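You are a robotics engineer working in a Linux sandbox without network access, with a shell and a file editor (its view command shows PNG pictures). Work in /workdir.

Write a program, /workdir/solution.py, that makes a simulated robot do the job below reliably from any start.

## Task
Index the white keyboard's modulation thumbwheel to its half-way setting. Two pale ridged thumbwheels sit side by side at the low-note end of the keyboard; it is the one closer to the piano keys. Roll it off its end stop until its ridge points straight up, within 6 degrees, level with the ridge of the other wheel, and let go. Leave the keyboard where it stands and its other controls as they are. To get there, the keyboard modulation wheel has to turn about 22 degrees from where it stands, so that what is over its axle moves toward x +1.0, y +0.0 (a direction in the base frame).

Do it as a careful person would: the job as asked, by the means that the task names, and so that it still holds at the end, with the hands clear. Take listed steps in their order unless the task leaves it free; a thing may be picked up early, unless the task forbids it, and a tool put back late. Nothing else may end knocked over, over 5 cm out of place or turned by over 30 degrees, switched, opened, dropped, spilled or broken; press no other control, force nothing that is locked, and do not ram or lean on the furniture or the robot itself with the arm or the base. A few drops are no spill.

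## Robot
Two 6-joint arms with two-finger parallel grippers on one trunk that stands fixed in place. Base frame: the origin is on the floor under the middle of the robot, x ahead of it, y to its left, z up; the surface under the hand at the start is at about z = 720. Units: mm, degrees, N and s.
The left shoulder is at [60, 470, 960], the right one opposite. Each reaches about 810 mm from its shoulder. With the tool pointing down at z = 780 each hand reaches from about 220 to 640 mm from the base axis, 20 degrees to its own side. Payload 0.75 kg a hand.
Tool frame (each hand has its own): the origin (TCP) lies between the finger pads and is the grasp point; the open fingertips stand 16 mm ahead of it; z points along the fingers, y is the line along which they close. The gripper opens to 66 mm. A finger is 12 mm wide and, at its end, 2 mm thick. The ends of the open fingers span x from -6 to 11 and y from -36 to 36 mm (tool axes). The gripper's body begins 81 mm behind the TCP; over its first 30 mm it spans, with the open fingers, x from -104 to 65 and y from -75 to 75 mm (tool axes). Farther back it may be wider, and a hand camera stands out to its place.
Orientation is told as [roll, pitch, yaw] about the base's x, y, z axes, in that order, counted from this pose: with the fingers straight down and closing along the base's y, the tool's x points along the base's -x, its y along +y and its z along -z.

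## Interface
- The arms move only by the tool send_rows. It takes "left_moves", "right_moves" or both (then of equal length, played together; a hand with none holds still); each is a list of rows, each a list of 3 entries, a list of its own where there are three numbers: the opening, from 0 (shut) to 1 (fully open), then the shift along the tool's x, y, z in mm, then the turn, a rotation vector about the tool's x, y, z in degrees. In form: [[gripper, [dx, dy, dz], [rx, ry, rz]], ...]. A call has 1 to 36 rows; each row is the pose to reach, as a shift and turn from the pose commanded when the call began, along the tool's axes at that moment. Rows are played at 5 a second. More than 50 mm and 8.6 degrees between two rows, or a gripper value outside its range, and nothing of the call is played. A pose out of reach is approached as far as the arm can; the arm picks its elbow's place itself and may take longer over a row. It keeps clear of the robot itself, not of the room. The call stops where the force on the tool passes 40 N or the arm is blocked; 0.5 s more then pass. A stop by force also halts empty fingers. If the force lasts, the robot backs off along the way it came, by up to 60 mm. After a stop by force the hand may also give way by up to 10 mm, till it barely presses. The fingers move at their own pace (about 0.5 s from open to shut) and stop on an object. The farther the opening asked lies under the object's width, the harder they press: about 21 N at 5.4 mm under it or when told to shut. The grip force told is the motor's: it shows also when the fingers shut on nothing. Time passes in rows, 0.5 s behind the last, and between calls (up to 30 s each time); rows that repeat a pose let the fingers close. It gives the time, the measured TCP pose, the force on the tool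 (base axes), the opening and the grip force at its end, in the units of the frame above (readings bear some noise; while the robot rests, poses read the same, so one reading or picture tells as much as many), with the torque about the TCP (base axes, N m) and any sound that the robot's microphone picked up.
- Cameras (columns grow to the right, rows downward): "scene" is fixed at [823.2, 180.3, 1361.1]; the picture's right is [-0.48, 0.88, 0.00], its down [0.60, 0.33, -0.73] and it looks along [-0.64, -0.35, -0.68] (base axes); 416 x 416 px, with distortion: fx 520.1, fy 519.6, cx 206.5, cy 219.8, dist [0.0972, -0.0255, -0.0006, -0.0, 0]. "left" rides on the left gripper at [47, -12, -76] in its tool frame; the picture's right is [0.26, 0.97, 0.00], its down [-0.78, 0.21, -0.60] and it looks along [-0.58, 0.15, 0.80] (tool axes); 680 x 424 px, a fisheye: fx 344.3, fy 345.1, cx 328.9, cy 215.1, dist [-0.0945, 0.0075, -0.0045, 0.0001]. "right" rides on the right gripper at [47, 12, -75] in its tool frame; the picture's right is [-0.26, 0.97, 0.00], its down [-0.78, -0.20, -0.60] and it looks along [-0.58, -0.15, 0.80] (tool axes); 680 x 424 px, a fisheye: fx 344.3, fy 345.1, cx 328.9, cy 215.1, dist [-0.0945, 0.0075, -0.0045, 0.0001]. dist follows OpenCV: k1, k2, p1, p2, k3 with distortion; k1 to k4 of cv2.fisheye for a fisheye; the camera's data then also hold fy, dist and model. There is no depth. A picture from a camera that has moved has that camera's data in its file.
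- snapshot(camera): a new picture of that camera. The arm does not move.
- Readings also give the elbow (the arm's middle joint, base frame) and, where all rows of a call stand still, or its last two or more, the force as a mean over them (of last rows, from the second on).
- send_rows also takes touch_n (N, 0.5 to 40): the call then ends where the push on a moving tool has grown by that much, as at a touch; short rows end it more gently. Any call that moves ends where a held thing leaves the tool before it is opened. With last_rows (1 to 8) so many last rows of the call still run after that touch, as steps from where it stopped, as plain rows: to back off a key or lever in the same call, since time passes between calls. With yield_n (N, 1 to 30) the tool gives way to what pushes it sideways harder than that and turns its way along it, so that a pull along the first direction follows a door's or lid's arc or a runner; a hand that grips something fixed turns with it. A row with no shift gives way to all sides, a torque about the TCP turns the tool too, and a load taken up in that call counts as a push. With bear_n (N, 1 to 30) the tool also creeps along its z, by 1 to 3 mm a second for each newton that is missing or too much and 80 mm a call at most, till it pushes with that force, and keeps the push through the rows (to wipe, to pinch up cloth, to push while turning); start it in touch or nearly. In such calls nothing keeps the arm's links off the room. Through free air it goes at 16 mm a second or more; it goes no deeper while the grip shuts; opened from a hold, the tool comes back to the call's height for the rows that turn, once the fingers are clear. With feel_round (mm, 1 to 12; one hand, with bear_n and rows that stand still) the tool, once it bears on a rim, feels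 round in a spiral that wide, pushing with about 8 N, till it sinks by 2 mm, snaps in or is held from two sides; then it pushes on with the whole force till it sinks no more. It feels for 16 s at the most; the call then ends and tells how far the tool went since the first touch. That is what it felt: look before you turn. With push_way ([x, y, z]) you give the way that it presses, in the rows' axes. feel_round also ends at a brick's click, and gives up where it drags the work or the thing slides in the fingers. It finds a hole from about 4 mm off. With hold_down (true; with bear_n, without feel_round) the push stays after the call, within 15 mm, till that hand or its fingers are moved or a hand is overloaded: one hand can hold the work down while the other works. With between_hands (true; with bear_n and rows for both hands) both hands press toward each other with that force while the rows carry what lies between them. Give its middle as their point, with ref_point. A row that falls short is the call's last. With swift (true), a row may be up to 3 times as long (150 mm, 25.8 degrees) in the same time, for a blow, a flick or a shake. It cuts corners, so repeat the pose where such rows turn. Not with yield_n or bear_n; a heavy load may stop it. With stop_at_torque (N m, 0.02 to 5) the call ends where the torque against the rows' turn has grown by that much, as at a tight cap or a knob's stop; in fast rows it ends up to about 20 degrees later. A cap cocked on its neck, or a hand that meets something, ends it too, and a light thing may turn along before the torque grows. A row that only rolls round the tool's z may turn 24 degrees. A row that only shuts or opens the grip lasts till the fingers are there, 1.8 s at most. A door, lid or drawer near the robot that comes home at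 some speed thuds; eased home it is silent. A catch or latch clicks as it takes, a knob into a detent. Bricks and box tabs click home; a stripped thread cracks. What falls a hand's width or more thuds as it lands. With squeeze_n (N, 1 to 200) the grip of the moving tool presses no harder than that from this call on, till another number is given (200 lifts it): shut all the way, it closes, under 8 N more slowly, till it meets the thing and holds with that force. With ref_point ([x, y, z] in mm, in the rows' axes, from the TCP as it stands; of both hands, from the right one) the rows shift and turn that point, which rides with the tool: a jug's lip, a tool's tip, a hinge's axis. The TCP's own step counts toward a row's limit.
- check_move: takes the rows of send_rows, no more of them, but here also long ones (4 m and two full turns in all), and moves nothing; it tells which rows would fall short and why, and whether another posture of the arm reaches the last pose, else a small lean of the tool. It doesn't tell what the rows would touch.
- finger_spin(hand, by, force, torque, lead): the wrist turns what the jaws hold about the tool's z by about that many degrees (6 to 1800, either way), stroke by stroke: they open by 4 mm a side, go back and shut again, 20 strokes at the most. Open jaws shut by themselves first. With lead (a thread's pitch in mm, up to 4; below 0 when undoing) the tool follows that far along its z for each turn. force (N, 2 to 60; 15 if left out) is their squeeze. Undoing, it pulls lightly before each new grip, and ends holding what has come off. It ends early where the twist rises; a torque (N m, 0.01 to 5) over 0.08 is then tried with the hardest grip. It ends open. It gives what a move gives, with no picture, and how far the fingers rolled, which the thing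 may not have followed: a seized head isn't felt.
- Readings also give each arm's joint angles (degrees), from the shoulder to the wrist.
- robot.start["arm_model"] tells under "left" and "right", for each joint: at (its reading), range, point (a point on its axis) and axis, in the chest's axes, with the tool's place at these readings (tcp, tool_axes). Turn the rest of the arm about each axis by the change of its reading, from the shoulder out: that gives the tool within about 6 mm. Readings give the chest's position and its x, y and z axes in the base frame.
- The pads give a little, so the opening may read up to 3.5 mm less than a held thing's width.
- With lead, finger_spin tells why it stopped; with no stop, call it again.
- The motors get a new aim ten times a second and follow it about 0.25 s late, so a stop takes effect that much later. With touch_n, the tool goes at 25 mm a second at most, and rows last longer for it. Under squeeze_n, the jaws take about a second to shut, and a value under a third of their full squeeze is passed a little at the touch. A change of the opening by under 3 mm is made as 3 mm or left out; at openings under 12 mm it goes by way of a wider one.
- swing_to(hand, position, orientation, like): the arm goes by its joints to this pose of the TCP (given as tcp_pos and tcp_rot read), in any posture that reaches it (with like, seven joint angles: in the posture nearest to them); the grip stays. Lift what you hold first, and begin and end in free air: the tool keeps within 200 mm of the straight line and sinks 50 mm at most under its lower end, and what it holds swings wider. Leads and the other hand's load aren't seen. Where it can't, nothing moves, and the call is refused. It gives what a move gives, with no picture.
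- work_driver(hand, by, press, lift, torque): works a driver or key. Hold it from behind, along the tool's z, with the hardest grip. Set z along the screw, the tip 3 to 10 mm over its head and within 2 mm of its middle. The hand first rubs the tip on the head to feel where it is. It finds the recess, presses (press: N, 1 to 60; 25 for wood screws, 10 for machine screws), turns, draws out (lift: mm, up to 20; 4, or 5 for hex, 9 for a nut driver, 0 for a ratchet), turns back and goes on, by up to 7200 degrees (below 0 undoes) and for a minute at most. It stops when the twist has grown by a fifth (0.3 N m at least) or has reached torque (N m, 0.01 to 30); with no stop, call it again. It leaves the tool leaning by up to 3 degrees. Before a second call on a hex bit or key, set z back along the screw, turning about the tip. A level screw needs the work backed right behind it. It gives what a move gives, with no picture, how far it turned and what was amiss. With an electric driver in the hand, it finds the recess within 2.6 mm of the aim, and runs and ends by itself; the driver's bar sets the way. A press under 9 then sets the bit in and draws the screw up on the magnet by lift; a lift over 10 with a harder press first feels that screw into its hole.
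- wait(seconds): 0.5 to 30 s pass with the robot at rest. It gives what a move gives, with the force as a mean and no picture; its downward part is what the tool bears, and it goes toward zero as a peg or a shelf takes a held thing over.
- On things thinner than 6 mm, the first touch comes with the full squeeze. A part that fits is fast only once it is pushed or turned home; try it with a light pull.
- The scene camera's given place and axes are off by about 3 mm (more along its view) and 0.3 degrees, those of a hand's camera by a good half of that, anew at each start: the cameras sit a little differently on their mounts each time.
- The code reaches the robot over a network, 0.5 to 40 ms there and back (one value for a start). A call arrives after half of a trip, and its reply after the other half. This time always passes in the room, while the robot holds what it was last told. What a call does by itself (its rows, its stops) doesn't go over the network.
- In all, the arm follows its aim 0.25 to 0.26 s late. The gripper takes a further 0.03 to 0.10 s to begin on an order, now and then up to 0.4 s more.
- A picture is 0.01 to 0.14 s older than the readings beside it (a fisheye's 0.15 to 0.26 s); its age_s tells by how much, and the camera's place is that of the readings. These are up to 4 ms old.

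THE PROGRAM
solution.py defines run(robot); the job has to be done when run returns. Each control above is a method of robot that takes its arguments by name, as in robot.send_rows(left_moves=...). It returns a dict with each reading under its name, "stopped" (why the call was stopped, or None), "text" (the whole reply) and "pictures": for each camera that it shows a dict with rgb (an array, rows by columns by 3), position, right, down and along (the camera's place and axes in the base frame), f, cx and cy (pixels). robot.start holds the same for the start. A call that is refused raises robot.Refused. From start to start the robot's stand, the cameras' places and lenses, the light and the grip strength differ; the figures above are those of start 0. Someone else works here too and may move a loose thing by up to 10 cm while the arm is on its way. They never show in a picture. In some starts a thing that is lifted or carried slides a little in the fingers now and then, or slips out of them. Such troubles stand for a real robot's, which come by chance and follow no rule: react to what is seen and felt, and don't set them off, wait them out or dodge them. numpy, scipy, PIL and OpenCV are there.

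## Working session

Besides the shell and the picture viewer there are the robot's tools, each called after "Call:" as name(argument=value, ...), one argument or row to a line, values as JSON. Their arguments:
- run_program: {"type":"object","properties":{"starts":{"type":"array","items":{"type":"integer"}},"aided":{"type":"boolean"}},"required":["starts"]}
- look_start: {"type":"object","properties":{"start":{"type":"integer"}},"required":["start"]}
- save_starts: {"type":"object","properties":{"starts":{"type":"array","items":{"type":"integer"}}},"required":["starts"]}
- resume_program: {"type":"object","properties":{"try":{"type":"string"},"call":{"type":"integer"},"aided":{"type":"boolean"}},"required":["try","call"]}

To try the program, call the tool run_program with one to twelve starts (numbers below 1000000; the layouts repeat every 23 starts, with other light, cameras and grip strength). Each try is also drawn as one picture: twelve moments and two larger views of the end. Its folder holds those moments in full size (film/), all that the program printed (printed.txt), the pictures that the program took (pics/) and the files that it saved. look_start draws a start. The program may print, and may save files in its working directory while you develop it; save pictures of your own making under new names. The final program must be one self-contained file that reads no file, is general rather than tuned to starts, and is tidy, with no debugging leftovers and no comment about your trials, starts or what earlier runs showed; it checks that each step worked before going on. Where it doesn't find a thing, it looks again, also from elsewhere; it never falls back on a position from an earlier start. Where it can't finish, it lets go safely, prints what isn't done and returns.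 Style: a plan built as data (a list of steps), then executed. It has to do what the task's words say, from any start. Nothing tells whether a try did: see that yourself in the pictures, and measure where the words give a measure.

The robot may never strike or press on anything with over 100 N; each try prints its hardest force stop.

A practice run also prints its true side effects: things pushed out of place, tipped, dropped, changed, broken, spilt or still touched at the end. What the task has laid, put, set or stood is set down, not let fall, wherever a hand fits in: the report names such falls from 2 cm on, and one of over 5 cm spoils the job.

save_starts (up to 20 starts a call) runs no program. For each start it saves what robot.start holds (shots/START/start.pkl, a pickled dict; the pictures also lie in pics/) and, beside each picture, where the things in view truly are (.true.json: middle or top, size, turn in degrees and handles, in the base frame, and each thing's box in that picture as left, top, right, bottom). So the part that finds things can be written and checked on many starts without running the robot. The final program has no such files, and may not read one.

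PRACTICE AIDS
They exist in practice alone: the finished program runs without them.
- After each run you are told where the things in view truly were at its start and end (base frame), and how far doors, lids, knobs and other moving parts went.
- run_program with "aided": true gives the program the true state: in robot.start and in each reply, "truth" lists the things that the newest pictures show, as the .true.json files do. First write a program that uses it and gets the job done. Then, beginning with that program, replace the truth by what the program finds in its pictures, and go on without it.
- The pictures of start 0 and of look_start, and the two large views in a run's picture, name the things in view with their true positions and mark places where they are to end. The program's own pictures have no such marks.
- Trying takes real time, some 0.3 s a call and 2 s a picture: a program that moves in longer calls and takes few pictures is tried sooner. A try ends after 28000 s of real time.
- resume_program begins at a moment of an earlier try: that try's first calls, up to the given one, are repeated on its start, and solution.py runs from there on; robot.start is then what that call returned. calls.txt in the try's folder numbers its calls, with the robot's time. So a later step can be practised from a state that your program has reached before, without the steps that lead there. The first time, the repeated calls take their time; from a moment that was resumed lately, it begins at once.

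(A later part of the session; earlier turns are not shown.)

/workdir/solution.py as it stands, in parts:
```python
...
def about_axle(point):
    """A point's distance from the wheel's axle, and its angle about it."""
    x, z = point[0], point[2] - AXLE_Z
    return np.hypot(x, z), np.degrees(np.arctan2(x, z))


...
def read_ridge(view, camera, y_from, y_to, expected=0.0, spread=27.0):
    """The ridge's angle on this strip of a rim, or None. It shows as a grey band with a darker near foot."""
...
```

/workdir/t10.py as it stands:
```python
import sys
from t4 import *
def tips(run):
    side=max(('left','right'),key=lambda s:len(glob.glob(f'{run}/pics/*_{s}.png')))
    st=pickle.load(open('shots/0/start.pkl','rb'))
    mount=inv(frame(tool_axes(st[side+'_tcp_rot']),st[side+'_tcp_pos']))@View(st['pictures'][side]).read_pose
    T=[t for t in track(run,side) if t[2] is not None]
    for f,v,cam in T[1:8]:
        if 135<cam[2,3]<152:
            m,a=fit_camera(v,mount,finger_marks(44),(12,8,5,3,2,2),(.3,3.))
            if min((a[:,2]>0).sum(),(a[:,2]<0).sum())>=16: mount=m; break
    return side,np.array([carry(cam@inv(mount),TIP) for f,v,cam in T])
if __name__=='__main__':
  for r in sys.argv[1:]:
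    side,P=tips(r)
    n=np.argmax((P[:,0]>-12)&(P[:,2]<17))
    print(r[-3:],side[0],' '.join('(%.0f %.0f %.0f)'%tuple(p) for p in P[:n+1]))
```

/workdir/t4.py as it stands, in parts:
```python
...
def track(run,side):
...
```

View /workdir/runs/013_start106/film.png

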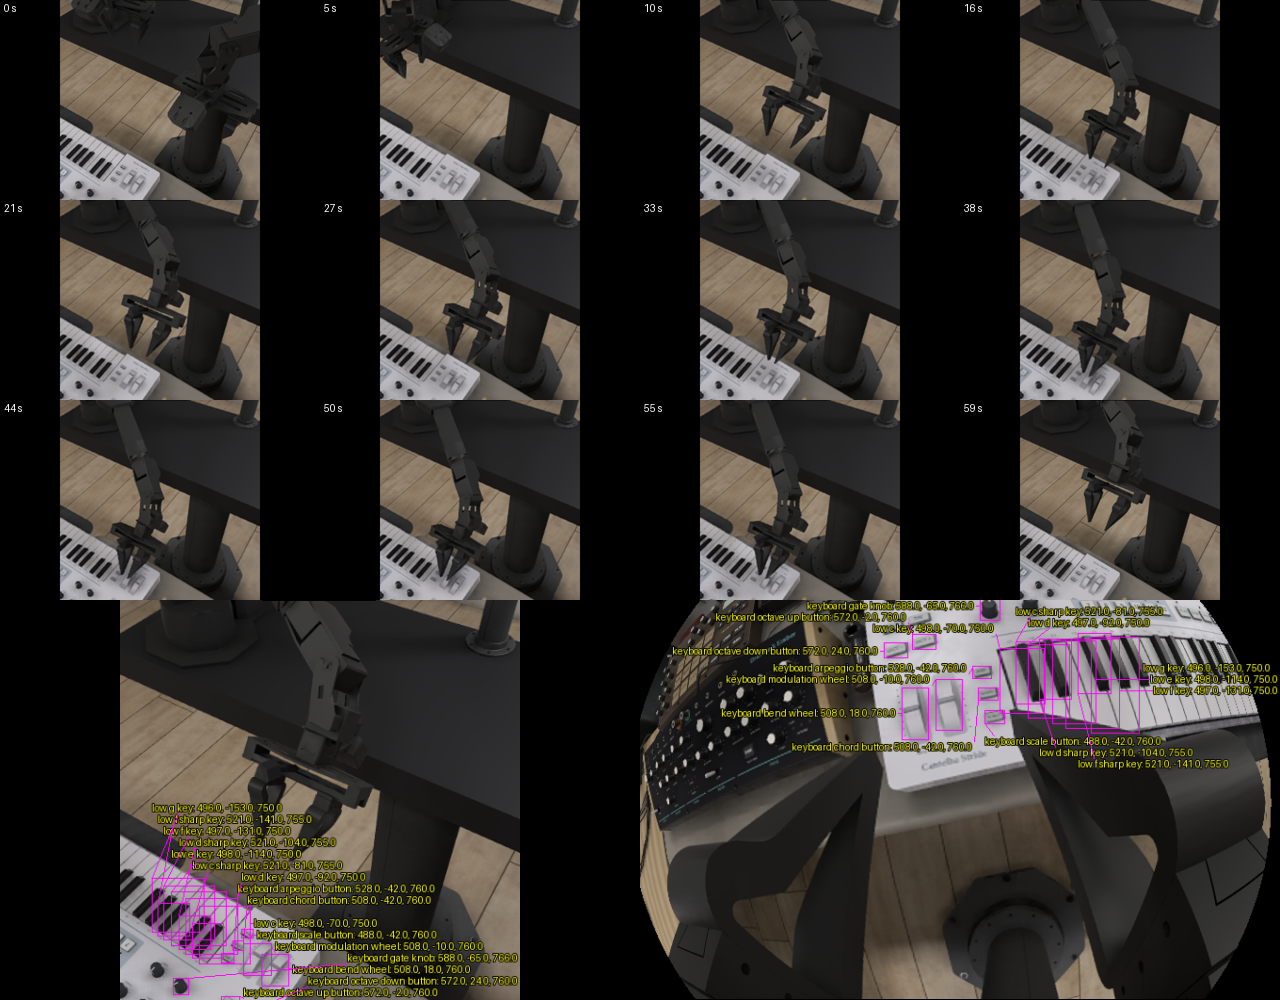

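Call:
run_program(
  starts=[231,234,240,461,230,239],
)

```text
start 231: the program ran to its end; ended at 51 s after 67 calls; force stops 0; side effects: none; picture: runs/014_start231/film.png
truly, at the start (base frame, mm): keyboard modulation wheel middle [499.0, 40.0, 759.0], turned to -22.0 degrees (shut -22.0, open 22.0); mono synth tune knob middle [524.0, 201.0, 772.0], turned to 60.0 degrees (shut 0.0, open 280.0); mono synth tone button middle [526.0, 246.0, 766.0], slid to -0.0 (shut 0.0, open 2.0); mono synth detune knob middle [553.0, 202.0, 780.0], turned to 150.0 degrees (shut 0.0, open 280.0); mono synth noise knob middle [554.0, 172.0, 780.0], turned to 30.0 degrees (shut 0.0, open 280.0); mono synth sub wave knob middle [553.0, 232.0, 780.0], turned to 140.0 degrees (shut 0.0, open 280.0); mono synth sub octave knob middle [552.0, 262.0, 780.0], turned to 70.0 degrees (shut 0.0, open 280.0); low b key middle [497.0, -146.0, 750.0], turned to -0.0 degrees (shut 0.0, open 4.0); keyboard bend wheel middle [508.0, 68.0, 760.0], turned to 0.0 degrees (shut -22.0, open 22.0); middle c key middle [498.0, -163.0, 750.0], turned to -0.0 degrees (shut 0.0, open 4.0); middle d key middle [497.0, -185.0, 750.0], turned to -0.0 degrees (shut 0.0, open 4.0); mono synth width knob middle [583.0, 202.0, 790.0], turned to 140.0 degrees (shut 0.0, open 280.0); mono synth slope switch middle [521.0, 317.0, 773.0], turned to -0.0 degrees (shut 0.0, open 44.0); low a key middle [496.0, -124.0, 750.0], turned to -0.0 degrees (shut 0.0, open 4.0); mono synth level knob middle [583.0, 172.0, 790.0], turned to 200.0 degrees (shut 0.0, open 280.0); mono synth wave knob middle [582.0, 232.0, 790.0], turned to 70.0 degrees (shut 0.0, open 280.0)
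truly, at the end (base frame, mm): keyboard modulation wheel middle [508.0, 40.0, 760.0], turned to 1.0 degrees (shut -22.0, open 22.0); keyboard scale button middle [488.0, 8.0, 760.0], slid to -0.0 (shut 0.0, open 2.0); keyboard chord button middle [508.0, 8.0, 760.0], slid to -0.0 (shut 0.0, open 2.0); keyboard bend wheel middle [508.0, 68.0, 760.0], turned to 0.0 degrees (shut -22.0, open 22.0); keyboard arpeggio button middle [528.0, 8.0, 760.0], slid to -0.0 (shut 0.0, open 2.0); low c key middle [498.0, -20.0, 750.0], turned to -0.0 degrees (shut 0.0, open 4.0); low d key middle [497.0, -42.0, 750.0], turned to -0.0 degrees (shut 0.0, open 4.0); low c sharp key middle [521.0, -31.0, 755.0], turned to -0.0 degrees (shut 0.0, open 4.0); low e key middle [498.0, -64.0, 750.0], turned to -0.0 degrees (shut 0.0, open 4.0); low d sharp key middle [521.0, -54.0, 755.0], turned to -0.0 degrees (shut 0.0, open 4.0); low f key middle [497.0, -81.0, 750.0], turned to -0.0 degrees (shut 0.0, open 4.0); keyboard octave up button middle [572.0, 48.0, 760.0], slid to -0.0 (shut 0.0, open 2.0); keyboard octave down button middle [572.0, 74.0, 760.0], slid to -0.0 (shut 0.0, open 2.0); low f sharp key middle [521.0, -91.0, 755.0], turned to -0.0 degrees (shut 0.0, open 4.0); keyboard gate knob middle [588.0, -15.0, 766.0], turned to 170.0 degrees (shut 0.0, open 280.0); low g key middle [496.0, -103.0, 750.0], turned to -0.0 degrees (shut 0.0, open 4.0)
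truly, parts that move: keyboard modulation wheel turns from -22 (shut) to 22 (open) degrees: -22 at the start, -22 to 1 on the way, 1 at the end; mono synth tune knob turns from 0 (shut) to 280 (open) degrees: 60 at the start, 60 to 60 on the way, 60 at the end; mono synth tone button slides from 0 (shut) to 2 (open) mm: -0 at the start, -0 to -0 on the way, -0 at the end; mono synth detune knob turns from 0 (shut) to 280 (open) degrees: 150 at the start, 150 to 150 on the way, 150 at the end; mono synth noise knob turns from 0 (shut) to 280 (open) degrees: 30 at the start, 30 to 30 on the way, 30 at the end; mono synth sub wave knob turns from 0 (shut) to 280 (open) degrees: 140 at the start, 140 to 140 on the way, 140 at the end; mono synth sub octave knob turns from 0 (shut) to 280 (open) degrees: 70 at the start, 70 to 70 on the way, 70 at the end; low b key turns from 0 (shut) to 4 (open) degrees: -0 at the start, -0 to -0 on the way, -0 at the end
Done: the ridge stands +0.9 degrees from that of the other wheel.

start 234: the program ran to its end; ended at 50 s after 67 calls; force stops 0; side effects: none; picture: runs/014_start234/film.png
truly, at the start (base frame, mm): keyboard modulation wheel middle [499.0, 40.0, 759.0], turned to -22.0 degrees (shut -22.0, open 22.0); low f key middle [497.0, -81.0, 750.0], turned to -0.0 degrees (shut 0.0, open 4.0); low g key middle [496.0, -103.0, 750.0], turned to -0.0 degrees (shut 0.0, open 4.0); keyboard scale button middle [488.0, 8.0, 760.0], slid to -0.0 (shut 0.0, open 2.0); low e key middle [498.0, -64.0, 750.0], turned to -0.0 degrees (shut 0.0, open 4.0); low a key middle [496.0, -124.0, 750.0], turned to -0.0 degrees (shut 0.0, open 4.0); low d key middle [497.0, -42.0, 750.0], turned to -0.0 degrees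 (shut 0.0, open 4.0); low b key middle [497.0, -146.0, 750.0], turned to -0.0 degrees (shut 0.0, open 4.0); low c key middle [498.0, -20.0, 750.0], turned to -0.0 degrees (shut 0.0, open 4.0); low f sharp key middle [521.0, -91.0, 755.0], turned to -0.0 degrees (shut 0.0, open 4.0); low g sharp key middle [521.0, -114.0, 755.0], turned to -0.0 degrees (shut 0.0, open 4.0); low d sharp key middle [521.0, -54.0, 755.0], turned to -0.0 degrees (shut 0.0, open 4.0); middle c key middle [498.0, -163.0, 750.0], turned to -0.0 degrees (shut 0.0, open 4.0); keyboard chord button middle [508.0, 8.0, 760.0], slid to -0.0 (shut 0.0, open 2.0); low a sharp key middle [521.0, -136.0, 755.0], turned to -0.0 degrees (shut 0.0, open 4.0); low c sharp key middle [521.0, -31.0, 755.0], turned to -0.0 degrees (shut 0.0, open 4.0)
truly, at the end (base frame, mm): keyboard modulation wheel middle [508.0, 40.0, 760.0], turned to -0.5 degrees (shut -22.0, open 22.0); keyboard scale button middle [488.0, 8.0, 760.0], slid to -0.0 (shut 0.0, open 2.0); keyboard chord button middle [508.0, 8.0, 760.0], slid to -0.0 (shut 0.0, open 2.0); keyboard bend wheel middle [508.0, 68.0, 760.0], turned to 0.0 degrees (shut -22.0, open 22.0); keyboard arpeggio button middle [528.0, 8.0, 760.0], slid to -0.0 (shut 0.0, open 2.0); low c key middle [498.0, -20.0, 750.0], turned to -0.0 degrees (shut 0.0, open 4.0); low d key middle [497.0, -42.0, 750.0], turned to -0.0 degrees (shut 0.0, open 4.0); low c sharp key middle [521.0, -31.0, 755.0], turned to -0.0 degrees (shut 0.0, open 4.0); low e key middle [498.0, -64.0, 750.0], turned to -0.0 degrees (shut 0.0, open 4.0); low d sharp key middle [521.0, -54.0, 755.0], turned to -0.0 degrees (shut 0.0, open 4.0); low f key middle [497.0, -81.0, 750.0], turned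 to -0.0 degrees (shut 0.0, open 4.0); keyboard octave up button middle [572.0, 48.0, 760.0], slid to -0.0 (shut 0.0, open 2.0); keyboard octave down button middle [572.0, 74.0, 760.0], slid to -0.0 (shut 0.0, open 2.0); low f sharp key middle [521.0, -91.0, 755.0], turned to -0.0 degrees (shut 0.0, open 4.0); low g key middle [496.0, -103.0, 750.0], turned to -0.0 degrees (shut 0.0, open 4.0); keyboard gate knob middle [588.0, -15.0, 766.0], turned to 170.0 degrees (shut 0.0, open 280.0)
truly, parts that move: keyboard modulation wheel turns from -22 (shut) to 22 (open) degrees: -22 at the start, -22 to -0.5 on the way, -0.5 at the end; low f key turns from 0 (shut) to 4 (open) degrees: -0 at the start, -0 to -0 on the way, -0 at the end; low g key turns from 0 (shut) to 4 (open) degrees: -0 at the start, -0 to -0 on the way, -0 at the end; keyboard scale button slides from 0 (shut) to 2 (open) mm: -0 at the start, -0 to -0 on the way, -0 at the end; low e key turns from 0 (shut) to 4 (open) degrees: -0 at the start, -0 to -0 on the way, -0 at the end; low a key turns from 0 (shut) to 4 (open) degrees: -0 at the start, -0 to -0 on the way, -0 at the end; low d key turns from 0 (shut) to 4 (open) degrees: -0 at the start, -0 to -0 on the way, -0 at the end; low b key turns from 0 (shut) to 4 (open) degrees: -0 at the start, -0 to -0 on the way, -0 at the end
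Done: the ridge stands -0.5 degrees from that of the other wheel.

start 240: the program ran to its end; ended at 52 s after 67 calls; force stops 0; side effects: none; picture: runs/014_start240/film.png
truly, at the start (base frame, mm): keyboard modulation wheel middle [499.0, 40.0, 759.0], turned to -22.0 degrees (shut -22.0, open 22.0); mono synth tune knob middle [524.0, 201.0, 772.0], turned to 60.0 degrees (shut 0.0, open 280.0); mono synth tone button middle [526.0, 246.0, 766.0], slid to -0.0 (shut 0.0, open 2.0); mono synth detune knob middle [553.0, 202.0, 780.0], turned to 150.0 degrees (shut 0.0, open 280.0); mono synth noise knob middle [554.0, 172.0, 780.0], turned to 30.0 degrees (shut 0.0, open 280.0); mono synth sub wave knob middle [553.0, 232.0, 780.0], turned to 140.0 degrees (shut 0.0, open 280.0); mono synth sub octave knob middle [552.0, 262.0, 780.0], turned to 70.0 degrees (shut 0.0, open 280.0); mono synth width knob middle [583.0, 202.0, 790.0], turned to 140.0 degrees (shut 0.0, open 280.0); mono synth level knob middle [583.0, 172.0, 790.0], turned to 200.0 degrees (shut 0.0, open 280.0); mono synth wave knob middle [582.0, 232.0, 790.0], turned to 70.0 degrees (shut 0.0, open 280.0); mono synth drive knob middle [549.0, 298.0, 780.0], turned to 60.0 degrees (shut 0.0, open 280.0); keyboard bend wheel middle [508.0, 68.0, 760.0], turned to 0.0 degrees (shut -22.0, open 22.0); mono synth range knob middle [582.0, 262.0, 790.0], turned to 140.0 degrees (shut 0.0, open 280.0); mono synth resonance knob middle [548.0, 330.0, 780.0], turned to 80.0 degrees (shut 0.0, open 280.0); mono synth cutoff knob middle [579.0, 314.0, 789.0], turned to 120.0 degrees (shut 0.0, open 280.0); keyboard scale button middle [488.0, 8.0, 760.0], slid to -0.0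 (shut 0.0, open 2.0)
truly, at the end (base frame, mm): keyboard modulation wheel middle [508.0, 40.0, 760.0], turned to 0.8 degrees (shut -22.0, open 22.0); keyboard scale button middle [488.0, 8.0, 760.0], slid to -0.0 (shut 0.0, open 2.0); keyboard chord button middle [508.0, 8.0, 760.0], slid to -0.0 (shut 0.0, open 2.0); keyboard bend wheel middle [508.0, 68.0, 760.0], turned to 0.0 degrees (shut -22.0, open 22.0); keyboard arpeggio button middle [528.0, 8.0, 760.0], slid to -0.0 (shut 0.0, open 2.0); low c key middle [498.0, -20.0, 750.0], turned to -0.0 degrees (shut 0.0, open 4.0); low d key middle [497.0, -42.0, 750.0], turned to -0.0 degrees (shut 0.0, open 4.0); low c sharp key middle [521.0, -31.0, 755.0], turned to -0.0 degrees (shut 0.0, open 4.0); low e key middle [498.0, -64.0, 750.0], turned to -0.0 degrees (shut 0.0, open 4.0); low d sharp key middle [521.0, -54.0, 755.0], turned to -0.0 degrees (shut 0.0, open 4.0); low f key middle [497.0, -81.0, 750.0], turned to -0.0 degrees (shut 0.0, open 4.0); keyboard octave up button middle [572.0, 48.0, 760.0], slid to -0.0 (shut 0.0, open 2.0); keyboard octave down button middle [572.0, 74.0, 760.0], slid to -0.0 (shut 0.0, open 2.0); low f sharp key middle [521.0, -91.0, 755.0], turned to -0.0 degrees (shut 0.0, open 4.0); keyboard gate knob middle [588.0, -15.0, 766.0], turned to 170.0 degrees (shut 0.0, open 280.0); low g key middle [496.0, -103.0, 750.0], turned to -0.0 degrees (shut 0.0, open 4.0)
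truly, parts that move: keyboard modulation wheel turns from -22 (shut) to 22 (open) degrees: -22 at the start, -22 to 0.8 on the way, 0.8 at the end; mono synth tune knob turns from 0 (shut) to 280 (open) degrees: 60 at the start, 60 to 60 on the way, 60 at the end; mono synth tone button slides from 0 (shut) to 2 (open) mm: -0 at the start, -0 to -0 on the way, -0 at the end; mono synth detune knob turns from 0 (shut) to 280 (open) degrees: 150 at the start, 150 to 150 on the way, 150 at the end; mono synth noise knob turns from 0 (shut) to 280 (open) degrees: 30 at the start, 30 to 30 on the way, 30 at the end; mono synth sub wave knob turns from 0 (shut) to 280 (open) degrees: 140 at the start, 140 to 140 on the way, 140 at the end; mono synth sub octave knob turns from 0 (shut) to 280 (open) degrees: 70 at the start, 70 to 70 on the way, 70 at the end; mono synth width knob turns from 0 (shut) to 280 (open) degrees: 140 at the start, 140 to 140 on the way, 140 at the end
Done: the ridge stands +0.8 degrees from that of the other wheel.

start 461: the program ran to its end; ended at 53 s after 71 calls; force stops 0; side effects: none; picture: runs/014_start461/film.png
truly, at the start (base frame, mm): keyboard modulation wheel middle [499.0, 40.0, 759.0], turned to -22.0 degrees (shut -22.0, open 22.0); low g key middle [496.0, -103.0, 750.0], turned to -0.0 degrees (shut 0.0, open 4.0); low f key middle [497.0, -81.0, 750.0], turned to -0.0 degrees (shut 0.0, open 4.0); low e key middle [498.0, -64.0, 750.0], turned to -0.0 degrees (shut 0.0, open 4.0); low a key middle [496.0, -124.0, 750.0], turned to -0.0 degrees (shut 0.0, open 4.0); keyboard scale button middle [488.0, 8.0, 760.0], slid to -0.0 (shut 0.0, open 2.0); low d key middle [497.0, -42.0, 750.0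], turned to -0.0 degrees (shut 0.0, open 4.0); low b key middle [497.0, -146.0, 750.0], turned to -0.0 degrees (shut 0.0, open 4.0); low c key middle [498.0, -20.0, 750.0], turned to -0.0 degrees (shut 0.0, open 4.0); low f sharp key middle [521.0, -91.0, 755.0], turned to -0.0 degrees (shut 0.0, open 4.0); middle c key middle [498.0, -163.0, 750.0], turned to -0.0 degrees (shut 0.0, open 4.0); low g sharp key middle [521.0, -114.0, 755.0], turned to -0.0 degrees (shut 0.0, open 4.0); low d sharp key middle [521.0, -54.0, 755.0], turned to -0.0 degrees (shut 0.0, open 4.0); low a sharp key middle [521.0, -136.0, 755.0], turned to -0.0 degrees (shut 0.0, open 4.0); keyboard chord button middle [508.0, 8.0, 760.0], slid to -0.0 (shut 0.0, open 2.0); low c sharp key middle [521.0, -31.0, 755.0], turned to -0.0 degrees (shut 0.0, open 4.0)
truly, at the end (base frame, mm): keyboard modulation wheel middle [508.0, 40.0, 760.0], turned to -0.6 degrees (shut -22.0, open 22.0); keyboard scale button middle [488.0, 8.0, 760.0], slid to -0.0 (shut 0.0, open 2.0); keyboard chord button middle [508.0, 8.0, 760.0], slid to -0.0 (shut 0.0, open 2.0); keyboard bend wheel middle [508.0, 68.0, 760.0], turned to 0.0 degrees (shut -22.0, open 22.0); keyboard arpeggio button middle [528.0, 8.0, 760.0], slid to -0.0 (shut 0.0, open 2.0); low c key middle [498.0, -20.0, 750.0], turned to -0.0 degrees (shut 0.0, open 4.0); low d key middle [497.0, -42.0, 750.0], turned to -0.0 degrees (shut 0.0, open 4.0); low c sharp key middle [521.0, -31.0, 755.0], turned to -0.0 degrees (shut 0.0, open 4.0); low e key middle [498.0, -64.0, 750.0], turned to -0.0 degrees (shut 0.0, open 4.0); low d sharp key middle [521.0, -54.0, 755.0], turned to -0.0 degrees (shut 0.0, open 4.0); low f key middle [497.0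, -81.0, 750.0], turned to -0.0 degrees (shut 0.0, open 4.0); keyboard octave up button middle [572.0, 48.0, 760.0], slid to -0.0 (shut 0.0, open 2.0); keyboard octave down button middle [572.0, 74.0, 760.0], slid to -0.0 (shut 0.0, open 2.0); low f sharp key middle [521.0, -91.0, 755.0], turned to -0.0 degrees (shut 0.0, open 4.0); keyboard gate knob middle [588.0, -15.0, 766.0], turned to 170.0 degrees (shut 0.0, open 280.0); low g key middle [496.0, -103.0, 750.0], turned to -0.0 degrees (shut 0.0, open 4.0)
truly, parts that move: keyboard modulation wheel turns from -22 (shut) to 22 (open) degrees: -22 at the start, -22 to -0.6 on the way, -0.6 at the end; low g key turns from 0 (shut) to 4 (open) degrees: -0 at the start, -0 to -0 on the way, -0 at the end; low f key turns from 0 (shut) to 4 (open) degrees: -0 at the start, -0 to -0 on the way, -0 at the end; low e key turns from 0 (shut) to 4 (open) degrees: -0 at the start, -0 to -0 on the way, -0 at the end; low a key turns from 0 (shut) to 4 (open) degrees: -0 at the start, -0 to -0 on the way, -0 at the end; keyboard scale button slides from 0 (shut) to 2 (open) mm: -0 at the start, -0 to -0 on the way, -0 at the end; low d key turns from 0 (shut) to 4 (open) degrees: -0 at the start, -0 to -0 on the way, -0 at the end; low b key turns from 0 (shut) to 4 (open) degrees: -0 at the start, -0 to -0 on the way, -0 at the end
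Done: the ridge stands -0.6 degrees from that of the other wheel.

start 230: the program ran to its end; ended at 50 s after 65 calls; force stops 0; side effects: none; picture: runs/014_start230/film.png
truly, at the start (base frame, mm): keyboard modulation wheel middle [499.0, -60.0, 759.0], turned to -22.0 degrees (shut -22.0, open 22.0); mono synth tune knob middle [524.0, 102.0, 772.0], turned to 60.0 degrees (shut 0.0, open 280.0); mono synth noise knob middle [554.0, 72.0, 780.0], turned to 30.0 degrees (shut 0.0, open 280.0); mono synth detune knob middle [553.0, 102.0, 780.0], turned to 150.0 degrees (shut 0.0, open 280.0); mono synth tone button middle [526.0, 147.0, 766.0], slid to -0.0 (shut 0.0, open 2.0); keyboard bend wheel middle [508.0, -32.0, 760.0], turned to 0.0 degrees (shut -22.0, open 22.0); mono synth sub wave knob middle [553.0, 132.0, 780.0], turned to 140.0 degrees (shut 0.0, open 280.0); mono synth sub octave knob middle [552.0, 162.0, 780.0], turned to 70.0 degrees (shut 0.0, open 280.0); mono synth level knob middle [583.0, 73.0, 790.0], turned to 200.0 degrees (shut 0.0, open 280.0); mono synth width knob middle [583.0, 103.0, 790.0], turned to 140.0 degrees (shut 0.0, open 280.0); keyboard scale button middle [488.0, -92.0, 760.0], slid to -0.0 (shut 0.0, open 2.0); mono synth wave knob middle [582.0, 133.0, 790.0], turned to 70.0 degrees (shut 0.0, open 280.0); mono synth slope switch middle [521.0, 218.0, 773.0], turned to -0.0 degrees (shut 0.0, open 44.0); mono synth drive knob middle [549.0, 198.0, 780.0], turned to 60.0 degrees (shut 0.0, open 280.0); mono synth range knob middle [582.0, 163.0, 790.0], turned to 140.0 degrees (shut 0.0, open 280.0); low d key middle [497.0, -142.0, 750.0], turned to -0.0 degrees (shut 0.0, open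 4.0)
truly, at the end (base frame, mm): keyboard modulation wheel middle [508.0, -60.0, 760.0], turned to -0.2 degrees (shut -22.0, open 22.0); keyboard scale button middle [488.0, -92.0, 760.0], slid to -0.0 (shut 0.0, open 2.0); keyboard chord button middle [508.0, -92.0, 760.0], slid to -0.0 (shut 0.0, open 2.0); keyboard bend wheel middle [508.0, -32.0, 760.0], turned to 0.0 degrees (shut -22.0, open 22.0); low c key middle [498.0, -120.0, 750.0], turned to -0.0 degrees (shut 0.0, open 4.0); keyboard arpeggio button middle [528.0, -92.0, 760.0], slid to -0.0 (shut 0.0, open 2.0); low d key middle [497.0, -142.0, 750.0], turned to -0.0 degrees (shut 0.0, open 4.0); low c sharp key middle [521.0, -131.0, 755.0], turned to -0.0 degrees (shut 0.0, open 4.0); low e key middle [498.0, -164.0, 750.0], turned to -0.0 degrees (shut 0.0, open 4.0); low d sharp key middle [521.0, -153.0, 755.0], turned to -0.0 degrees (shut 0.0, open 4.0); low f key middle [497.0, -181.0, 750.0], turned to -0.0 degrees (shut 0.0, open 4.0); keyboard octave up button middle [572.0, -52.0, 760.0], slid to -0.0 (shut 0.0, open 2.0); keyboard octave down button middle [572.0, -26.0, 760.0], slid to -0.0 (shut 0.0, open 2.0); low f sharp key middle [521.0, -191.0, 755.0], turned to -0.0 degrees (shut 0.0, open 4.0); low g key middle [496.0, -203.0, 750.0], turned to -0.0 degrees (shut 0.0, open 4.0); keyboard gate knob middle [588.0, -115.0, 766.0], turned to 170.0 degrees (shut 0.0, open 280.0)
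truly, parts that move: keyboard modulation wheel turns from -22 (shut) to 22 (open) degrees: -22 at the start, -22 to -0.2 on the way, -0.2 at the end; mono synth tune knob turns from 0 (shut) to 280 (open) degrees: 60 at the start, 60 to 60 on the way, 60 at the end; mono synth noise knob turns from 0 (shut) to 280 (open) degrees: 30 at the start, 30 to 30 on the way, 30 at the end; mono synth detune knob turns from 0 (shut) to 280 (open) degrees: 150 at the start, 150 to 150 on the way, 150 at the end; mono synth tone button slides from 0 (shut) to 2 (open) mm: -0 at the start, -0 to -0 on the way, -0 at the end; keyboard bend wheel turns from -22 (shut) to 22 (open) degrees: 0 at the start, 0 to 0 on the way, 0 at the end; mono synth sub wave knob turns from 0 (shut) to 280 (open) degrees: 140 at the start, 140 to 140 on the way, 140 at the end; mono synth sub octave knob turns from 0 (shut) to 280 (open) degrees: 70 at the start, 70 to 70 on the way, 70 at the end
Done: the ridge stands -0.2 degrees from that of the other wheel.

start 239: the program ran to its end; ended at 53 s after 69 calls; force stops 0; side effects: none; picture: runs/014_start239/film.png
truly, at the start (base frame, mm): keyboard modulation wheel middle [499.0, -60.0, 759.0], turned to -22.0 degrees (shut -22.0, open 22.0); mono synth tune knob middle [524.0, 101.0, 772.0], turned to 60.0 degrees (shut 0.0, open 280.0); mono synth tone button middle [526.0, 146.0, 766.0], slid to -0.0 (shut 0.0, open 2.0); mono synth detune knob middle [553.0, 102.0, 780.0], turned to 150.0 degrees (shut 0.0, open 280.0); mono synth sub wave knob middle [553.0, 132.0, 780.0], turned to 140.0 degrees (shut 0.0, open 280.0); mono synth noise knob middle [554.0, 72.0, 780.0], turned to 30.0 degrees (shut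 0.0, open 280.0); mono synth sub octave knob middle [552.0, 162.0, 780.0], turned to 70.0 degrees (shut 0.0, open 280.0); mono synth width knob middle [583.0, 102.0, 790.0], turned to 140.0 degrees (shut 0.0, open 280.0); mono synth slope switch middle [521.0, 217.0, 773.0], turned to -0.0 degrees (shut 0.0, open 44.0); mono synth wave knob middle [582.0, 132.0, 790.0], turned to 70.0 degrees (shut 0.0, open 280.0); mono synth drive knob middle [549.0, 198.0, 780.0], turned to 60.0 degrees (shut 0.0, open 280.0); mono synth level knob middle [583.0, 72.0, 790.0], turned to 200.0 degrees (shut 0.0, open 280.0); mono synth range knob middle [582.0, 162.0, 790.0], turned to 140.0 degrees (shut 0.0, open 280.0); keyboard bend wheel middle [508.0, -32.0, 760.0], turned to 0.0 degrees (shut -22.0, open 22.0); mono synth resonance knob middle [548.0, 230.0, 780.0], turned to 80.0 degrees (shut 0.0, open 280.0); mono synth cutoff knob middle [579.0, 214.0, 789.0], turned to 120.0 degrees (shut 0.0, open 280.0)
truly, at the end (base frame, mm): keyboard modulation wheel middle [508.0, -60.0, 760.0], turned to 0.5 degrees (shut -22.0, open 22.0); keyboard scale button middle [488.0, -92.0, 760.0], slid to -0.0 (shut 0.0, open 2.0); keyboard chord button middle [508.0, -92.0, 760.0], slid to -0.0 (shut 0.0, open 2.0); keyboard bend wheel middle [508.0, -32.0, 760.0], turned to 0.0 degrees (shut -22.0, open 22.0); keyboard arpeggio button middle [528.0, -92.0, 760.0], slid to -0.0 (shut 0.0, open 2.0); low c key middle [498.0, -120.0, 750.0], turned to -0.0 degrees (shut 0.0, open 4.0); low d key middle [497.0, -142.0, 750.0], turned to -0.0 degrees (shut 0.0, open 4.0); low c sharp key middle [521.0, -131.0, 755.0], turned to -0.0 degrees (shut 0.0, open 4.0); low e key middle [498.0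, -164.0, 750.0], turned to -0.0 degrees (shut 0.0, open 4.0); low d sharp key middle [521.0, -154.0, 755.0], turned to -0.0 degrees (shut 0.0, open 4.0); low f key middle [497.0, -181.0, 750.0], turned to -0.0 degrees (shut 0.0, open 4.0); keyboard octave up button middle [572.0, -52.0, 760.0], slid to -0.0 (shut 0.0, open 2.0); keyboard octave down button middle [572.0, -26.0, 760.0], slid to -0.0 (shut 0.0, open 2.0); low f sharp key middle [521.0, -191.0, 755.0], turned to -0.0 degrees (shut 0.0, open 4.0); keyboard gate knob middle [588.0, -115.0, 766.0], turned to 170.0 degrees (shut 0.0, open 280.0); low g key middle [496.0, -203.0, 750.0], turned to -0.0 degrees (shut 0.0, open 4.0)
truly, parts that move: keyboard modulation wheel turns from -22 (shut) to 22 (open) degrees: -22 at the start, -22 to 0.5 on the way, 0.5 at the end; mono synth tune knob turns from 0 (shut) to 280 (open) degrees: 60 at the start, 60 to 60 on the way, 60 at the end; mono synth tone button slides from 0 (shut) to 2 (open) mm: -0 at the start, -0 to -0 on the way, -0 at the end; mono synth detune knob turns from 0 (shut) to 280 (open) degrees: 150 at the start, 150 to 150 on the way, 150 at the end; mono synth sub wave knob turns from 0 (shut) to 280 (open) degrees: 140 at the start, 140 to 140 on the way, 140 at the end; mono synth noise knob turns from 0 (shut) to 280 (open) degrees: 30 at the start, 30 to 30 on the way, 30 at the end; mono synth sub octave knob turns from 0 (shut) to 280 (open) degrees: 70 at the start, 70 to 70 on the way, 70 at the end; mono synth width knob turns from 0 (shut) to 280 (open) degrees: 140 at the start, 140 to 140 on the way, 140 at the end
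Done: the ridge stands +0.4 degrees from that of the other wheel.
```

```bash
cd /workdir && cat > t11.py <<'P'
from t10 import *
for r in sorted(glob.glob('runs/01[34]_start*')):
    side,P=tips(r); T=[t for t in track(r,side) if t[2] is not None]
    rows=[]
    for p,(f,v,cam) in zip(P,T):
        rad,b=about_axle(p)
        if rad<33.2:
            a=read_ridge(v,cam,-4.75,max(p[1]-2.5,-3.95))
            if a is not None and a>-20: rows.append(b-a)
    print(r[-3:],'%.1f'%(np.radians(rows[-1]-rows[0])*32),end='; ')
P
OMP_NUM_THREADS=1 python3 t11.py; echo; cmp solution.py runs/014_start239/solution.py && cmp solution.py runs/013_start101/solution.py && echo same
```

```text
101 1.1; 102 2.0; 103 1.7; 104 1.7; 105 2.0; 106 1.8; 107 5.4; 108 1.6; 109 5.6; 110 1.3; 230 5.4; 231 2.2; 234 2.4; 239 1.6; 240 1.7; 461 1.8; 
same
```

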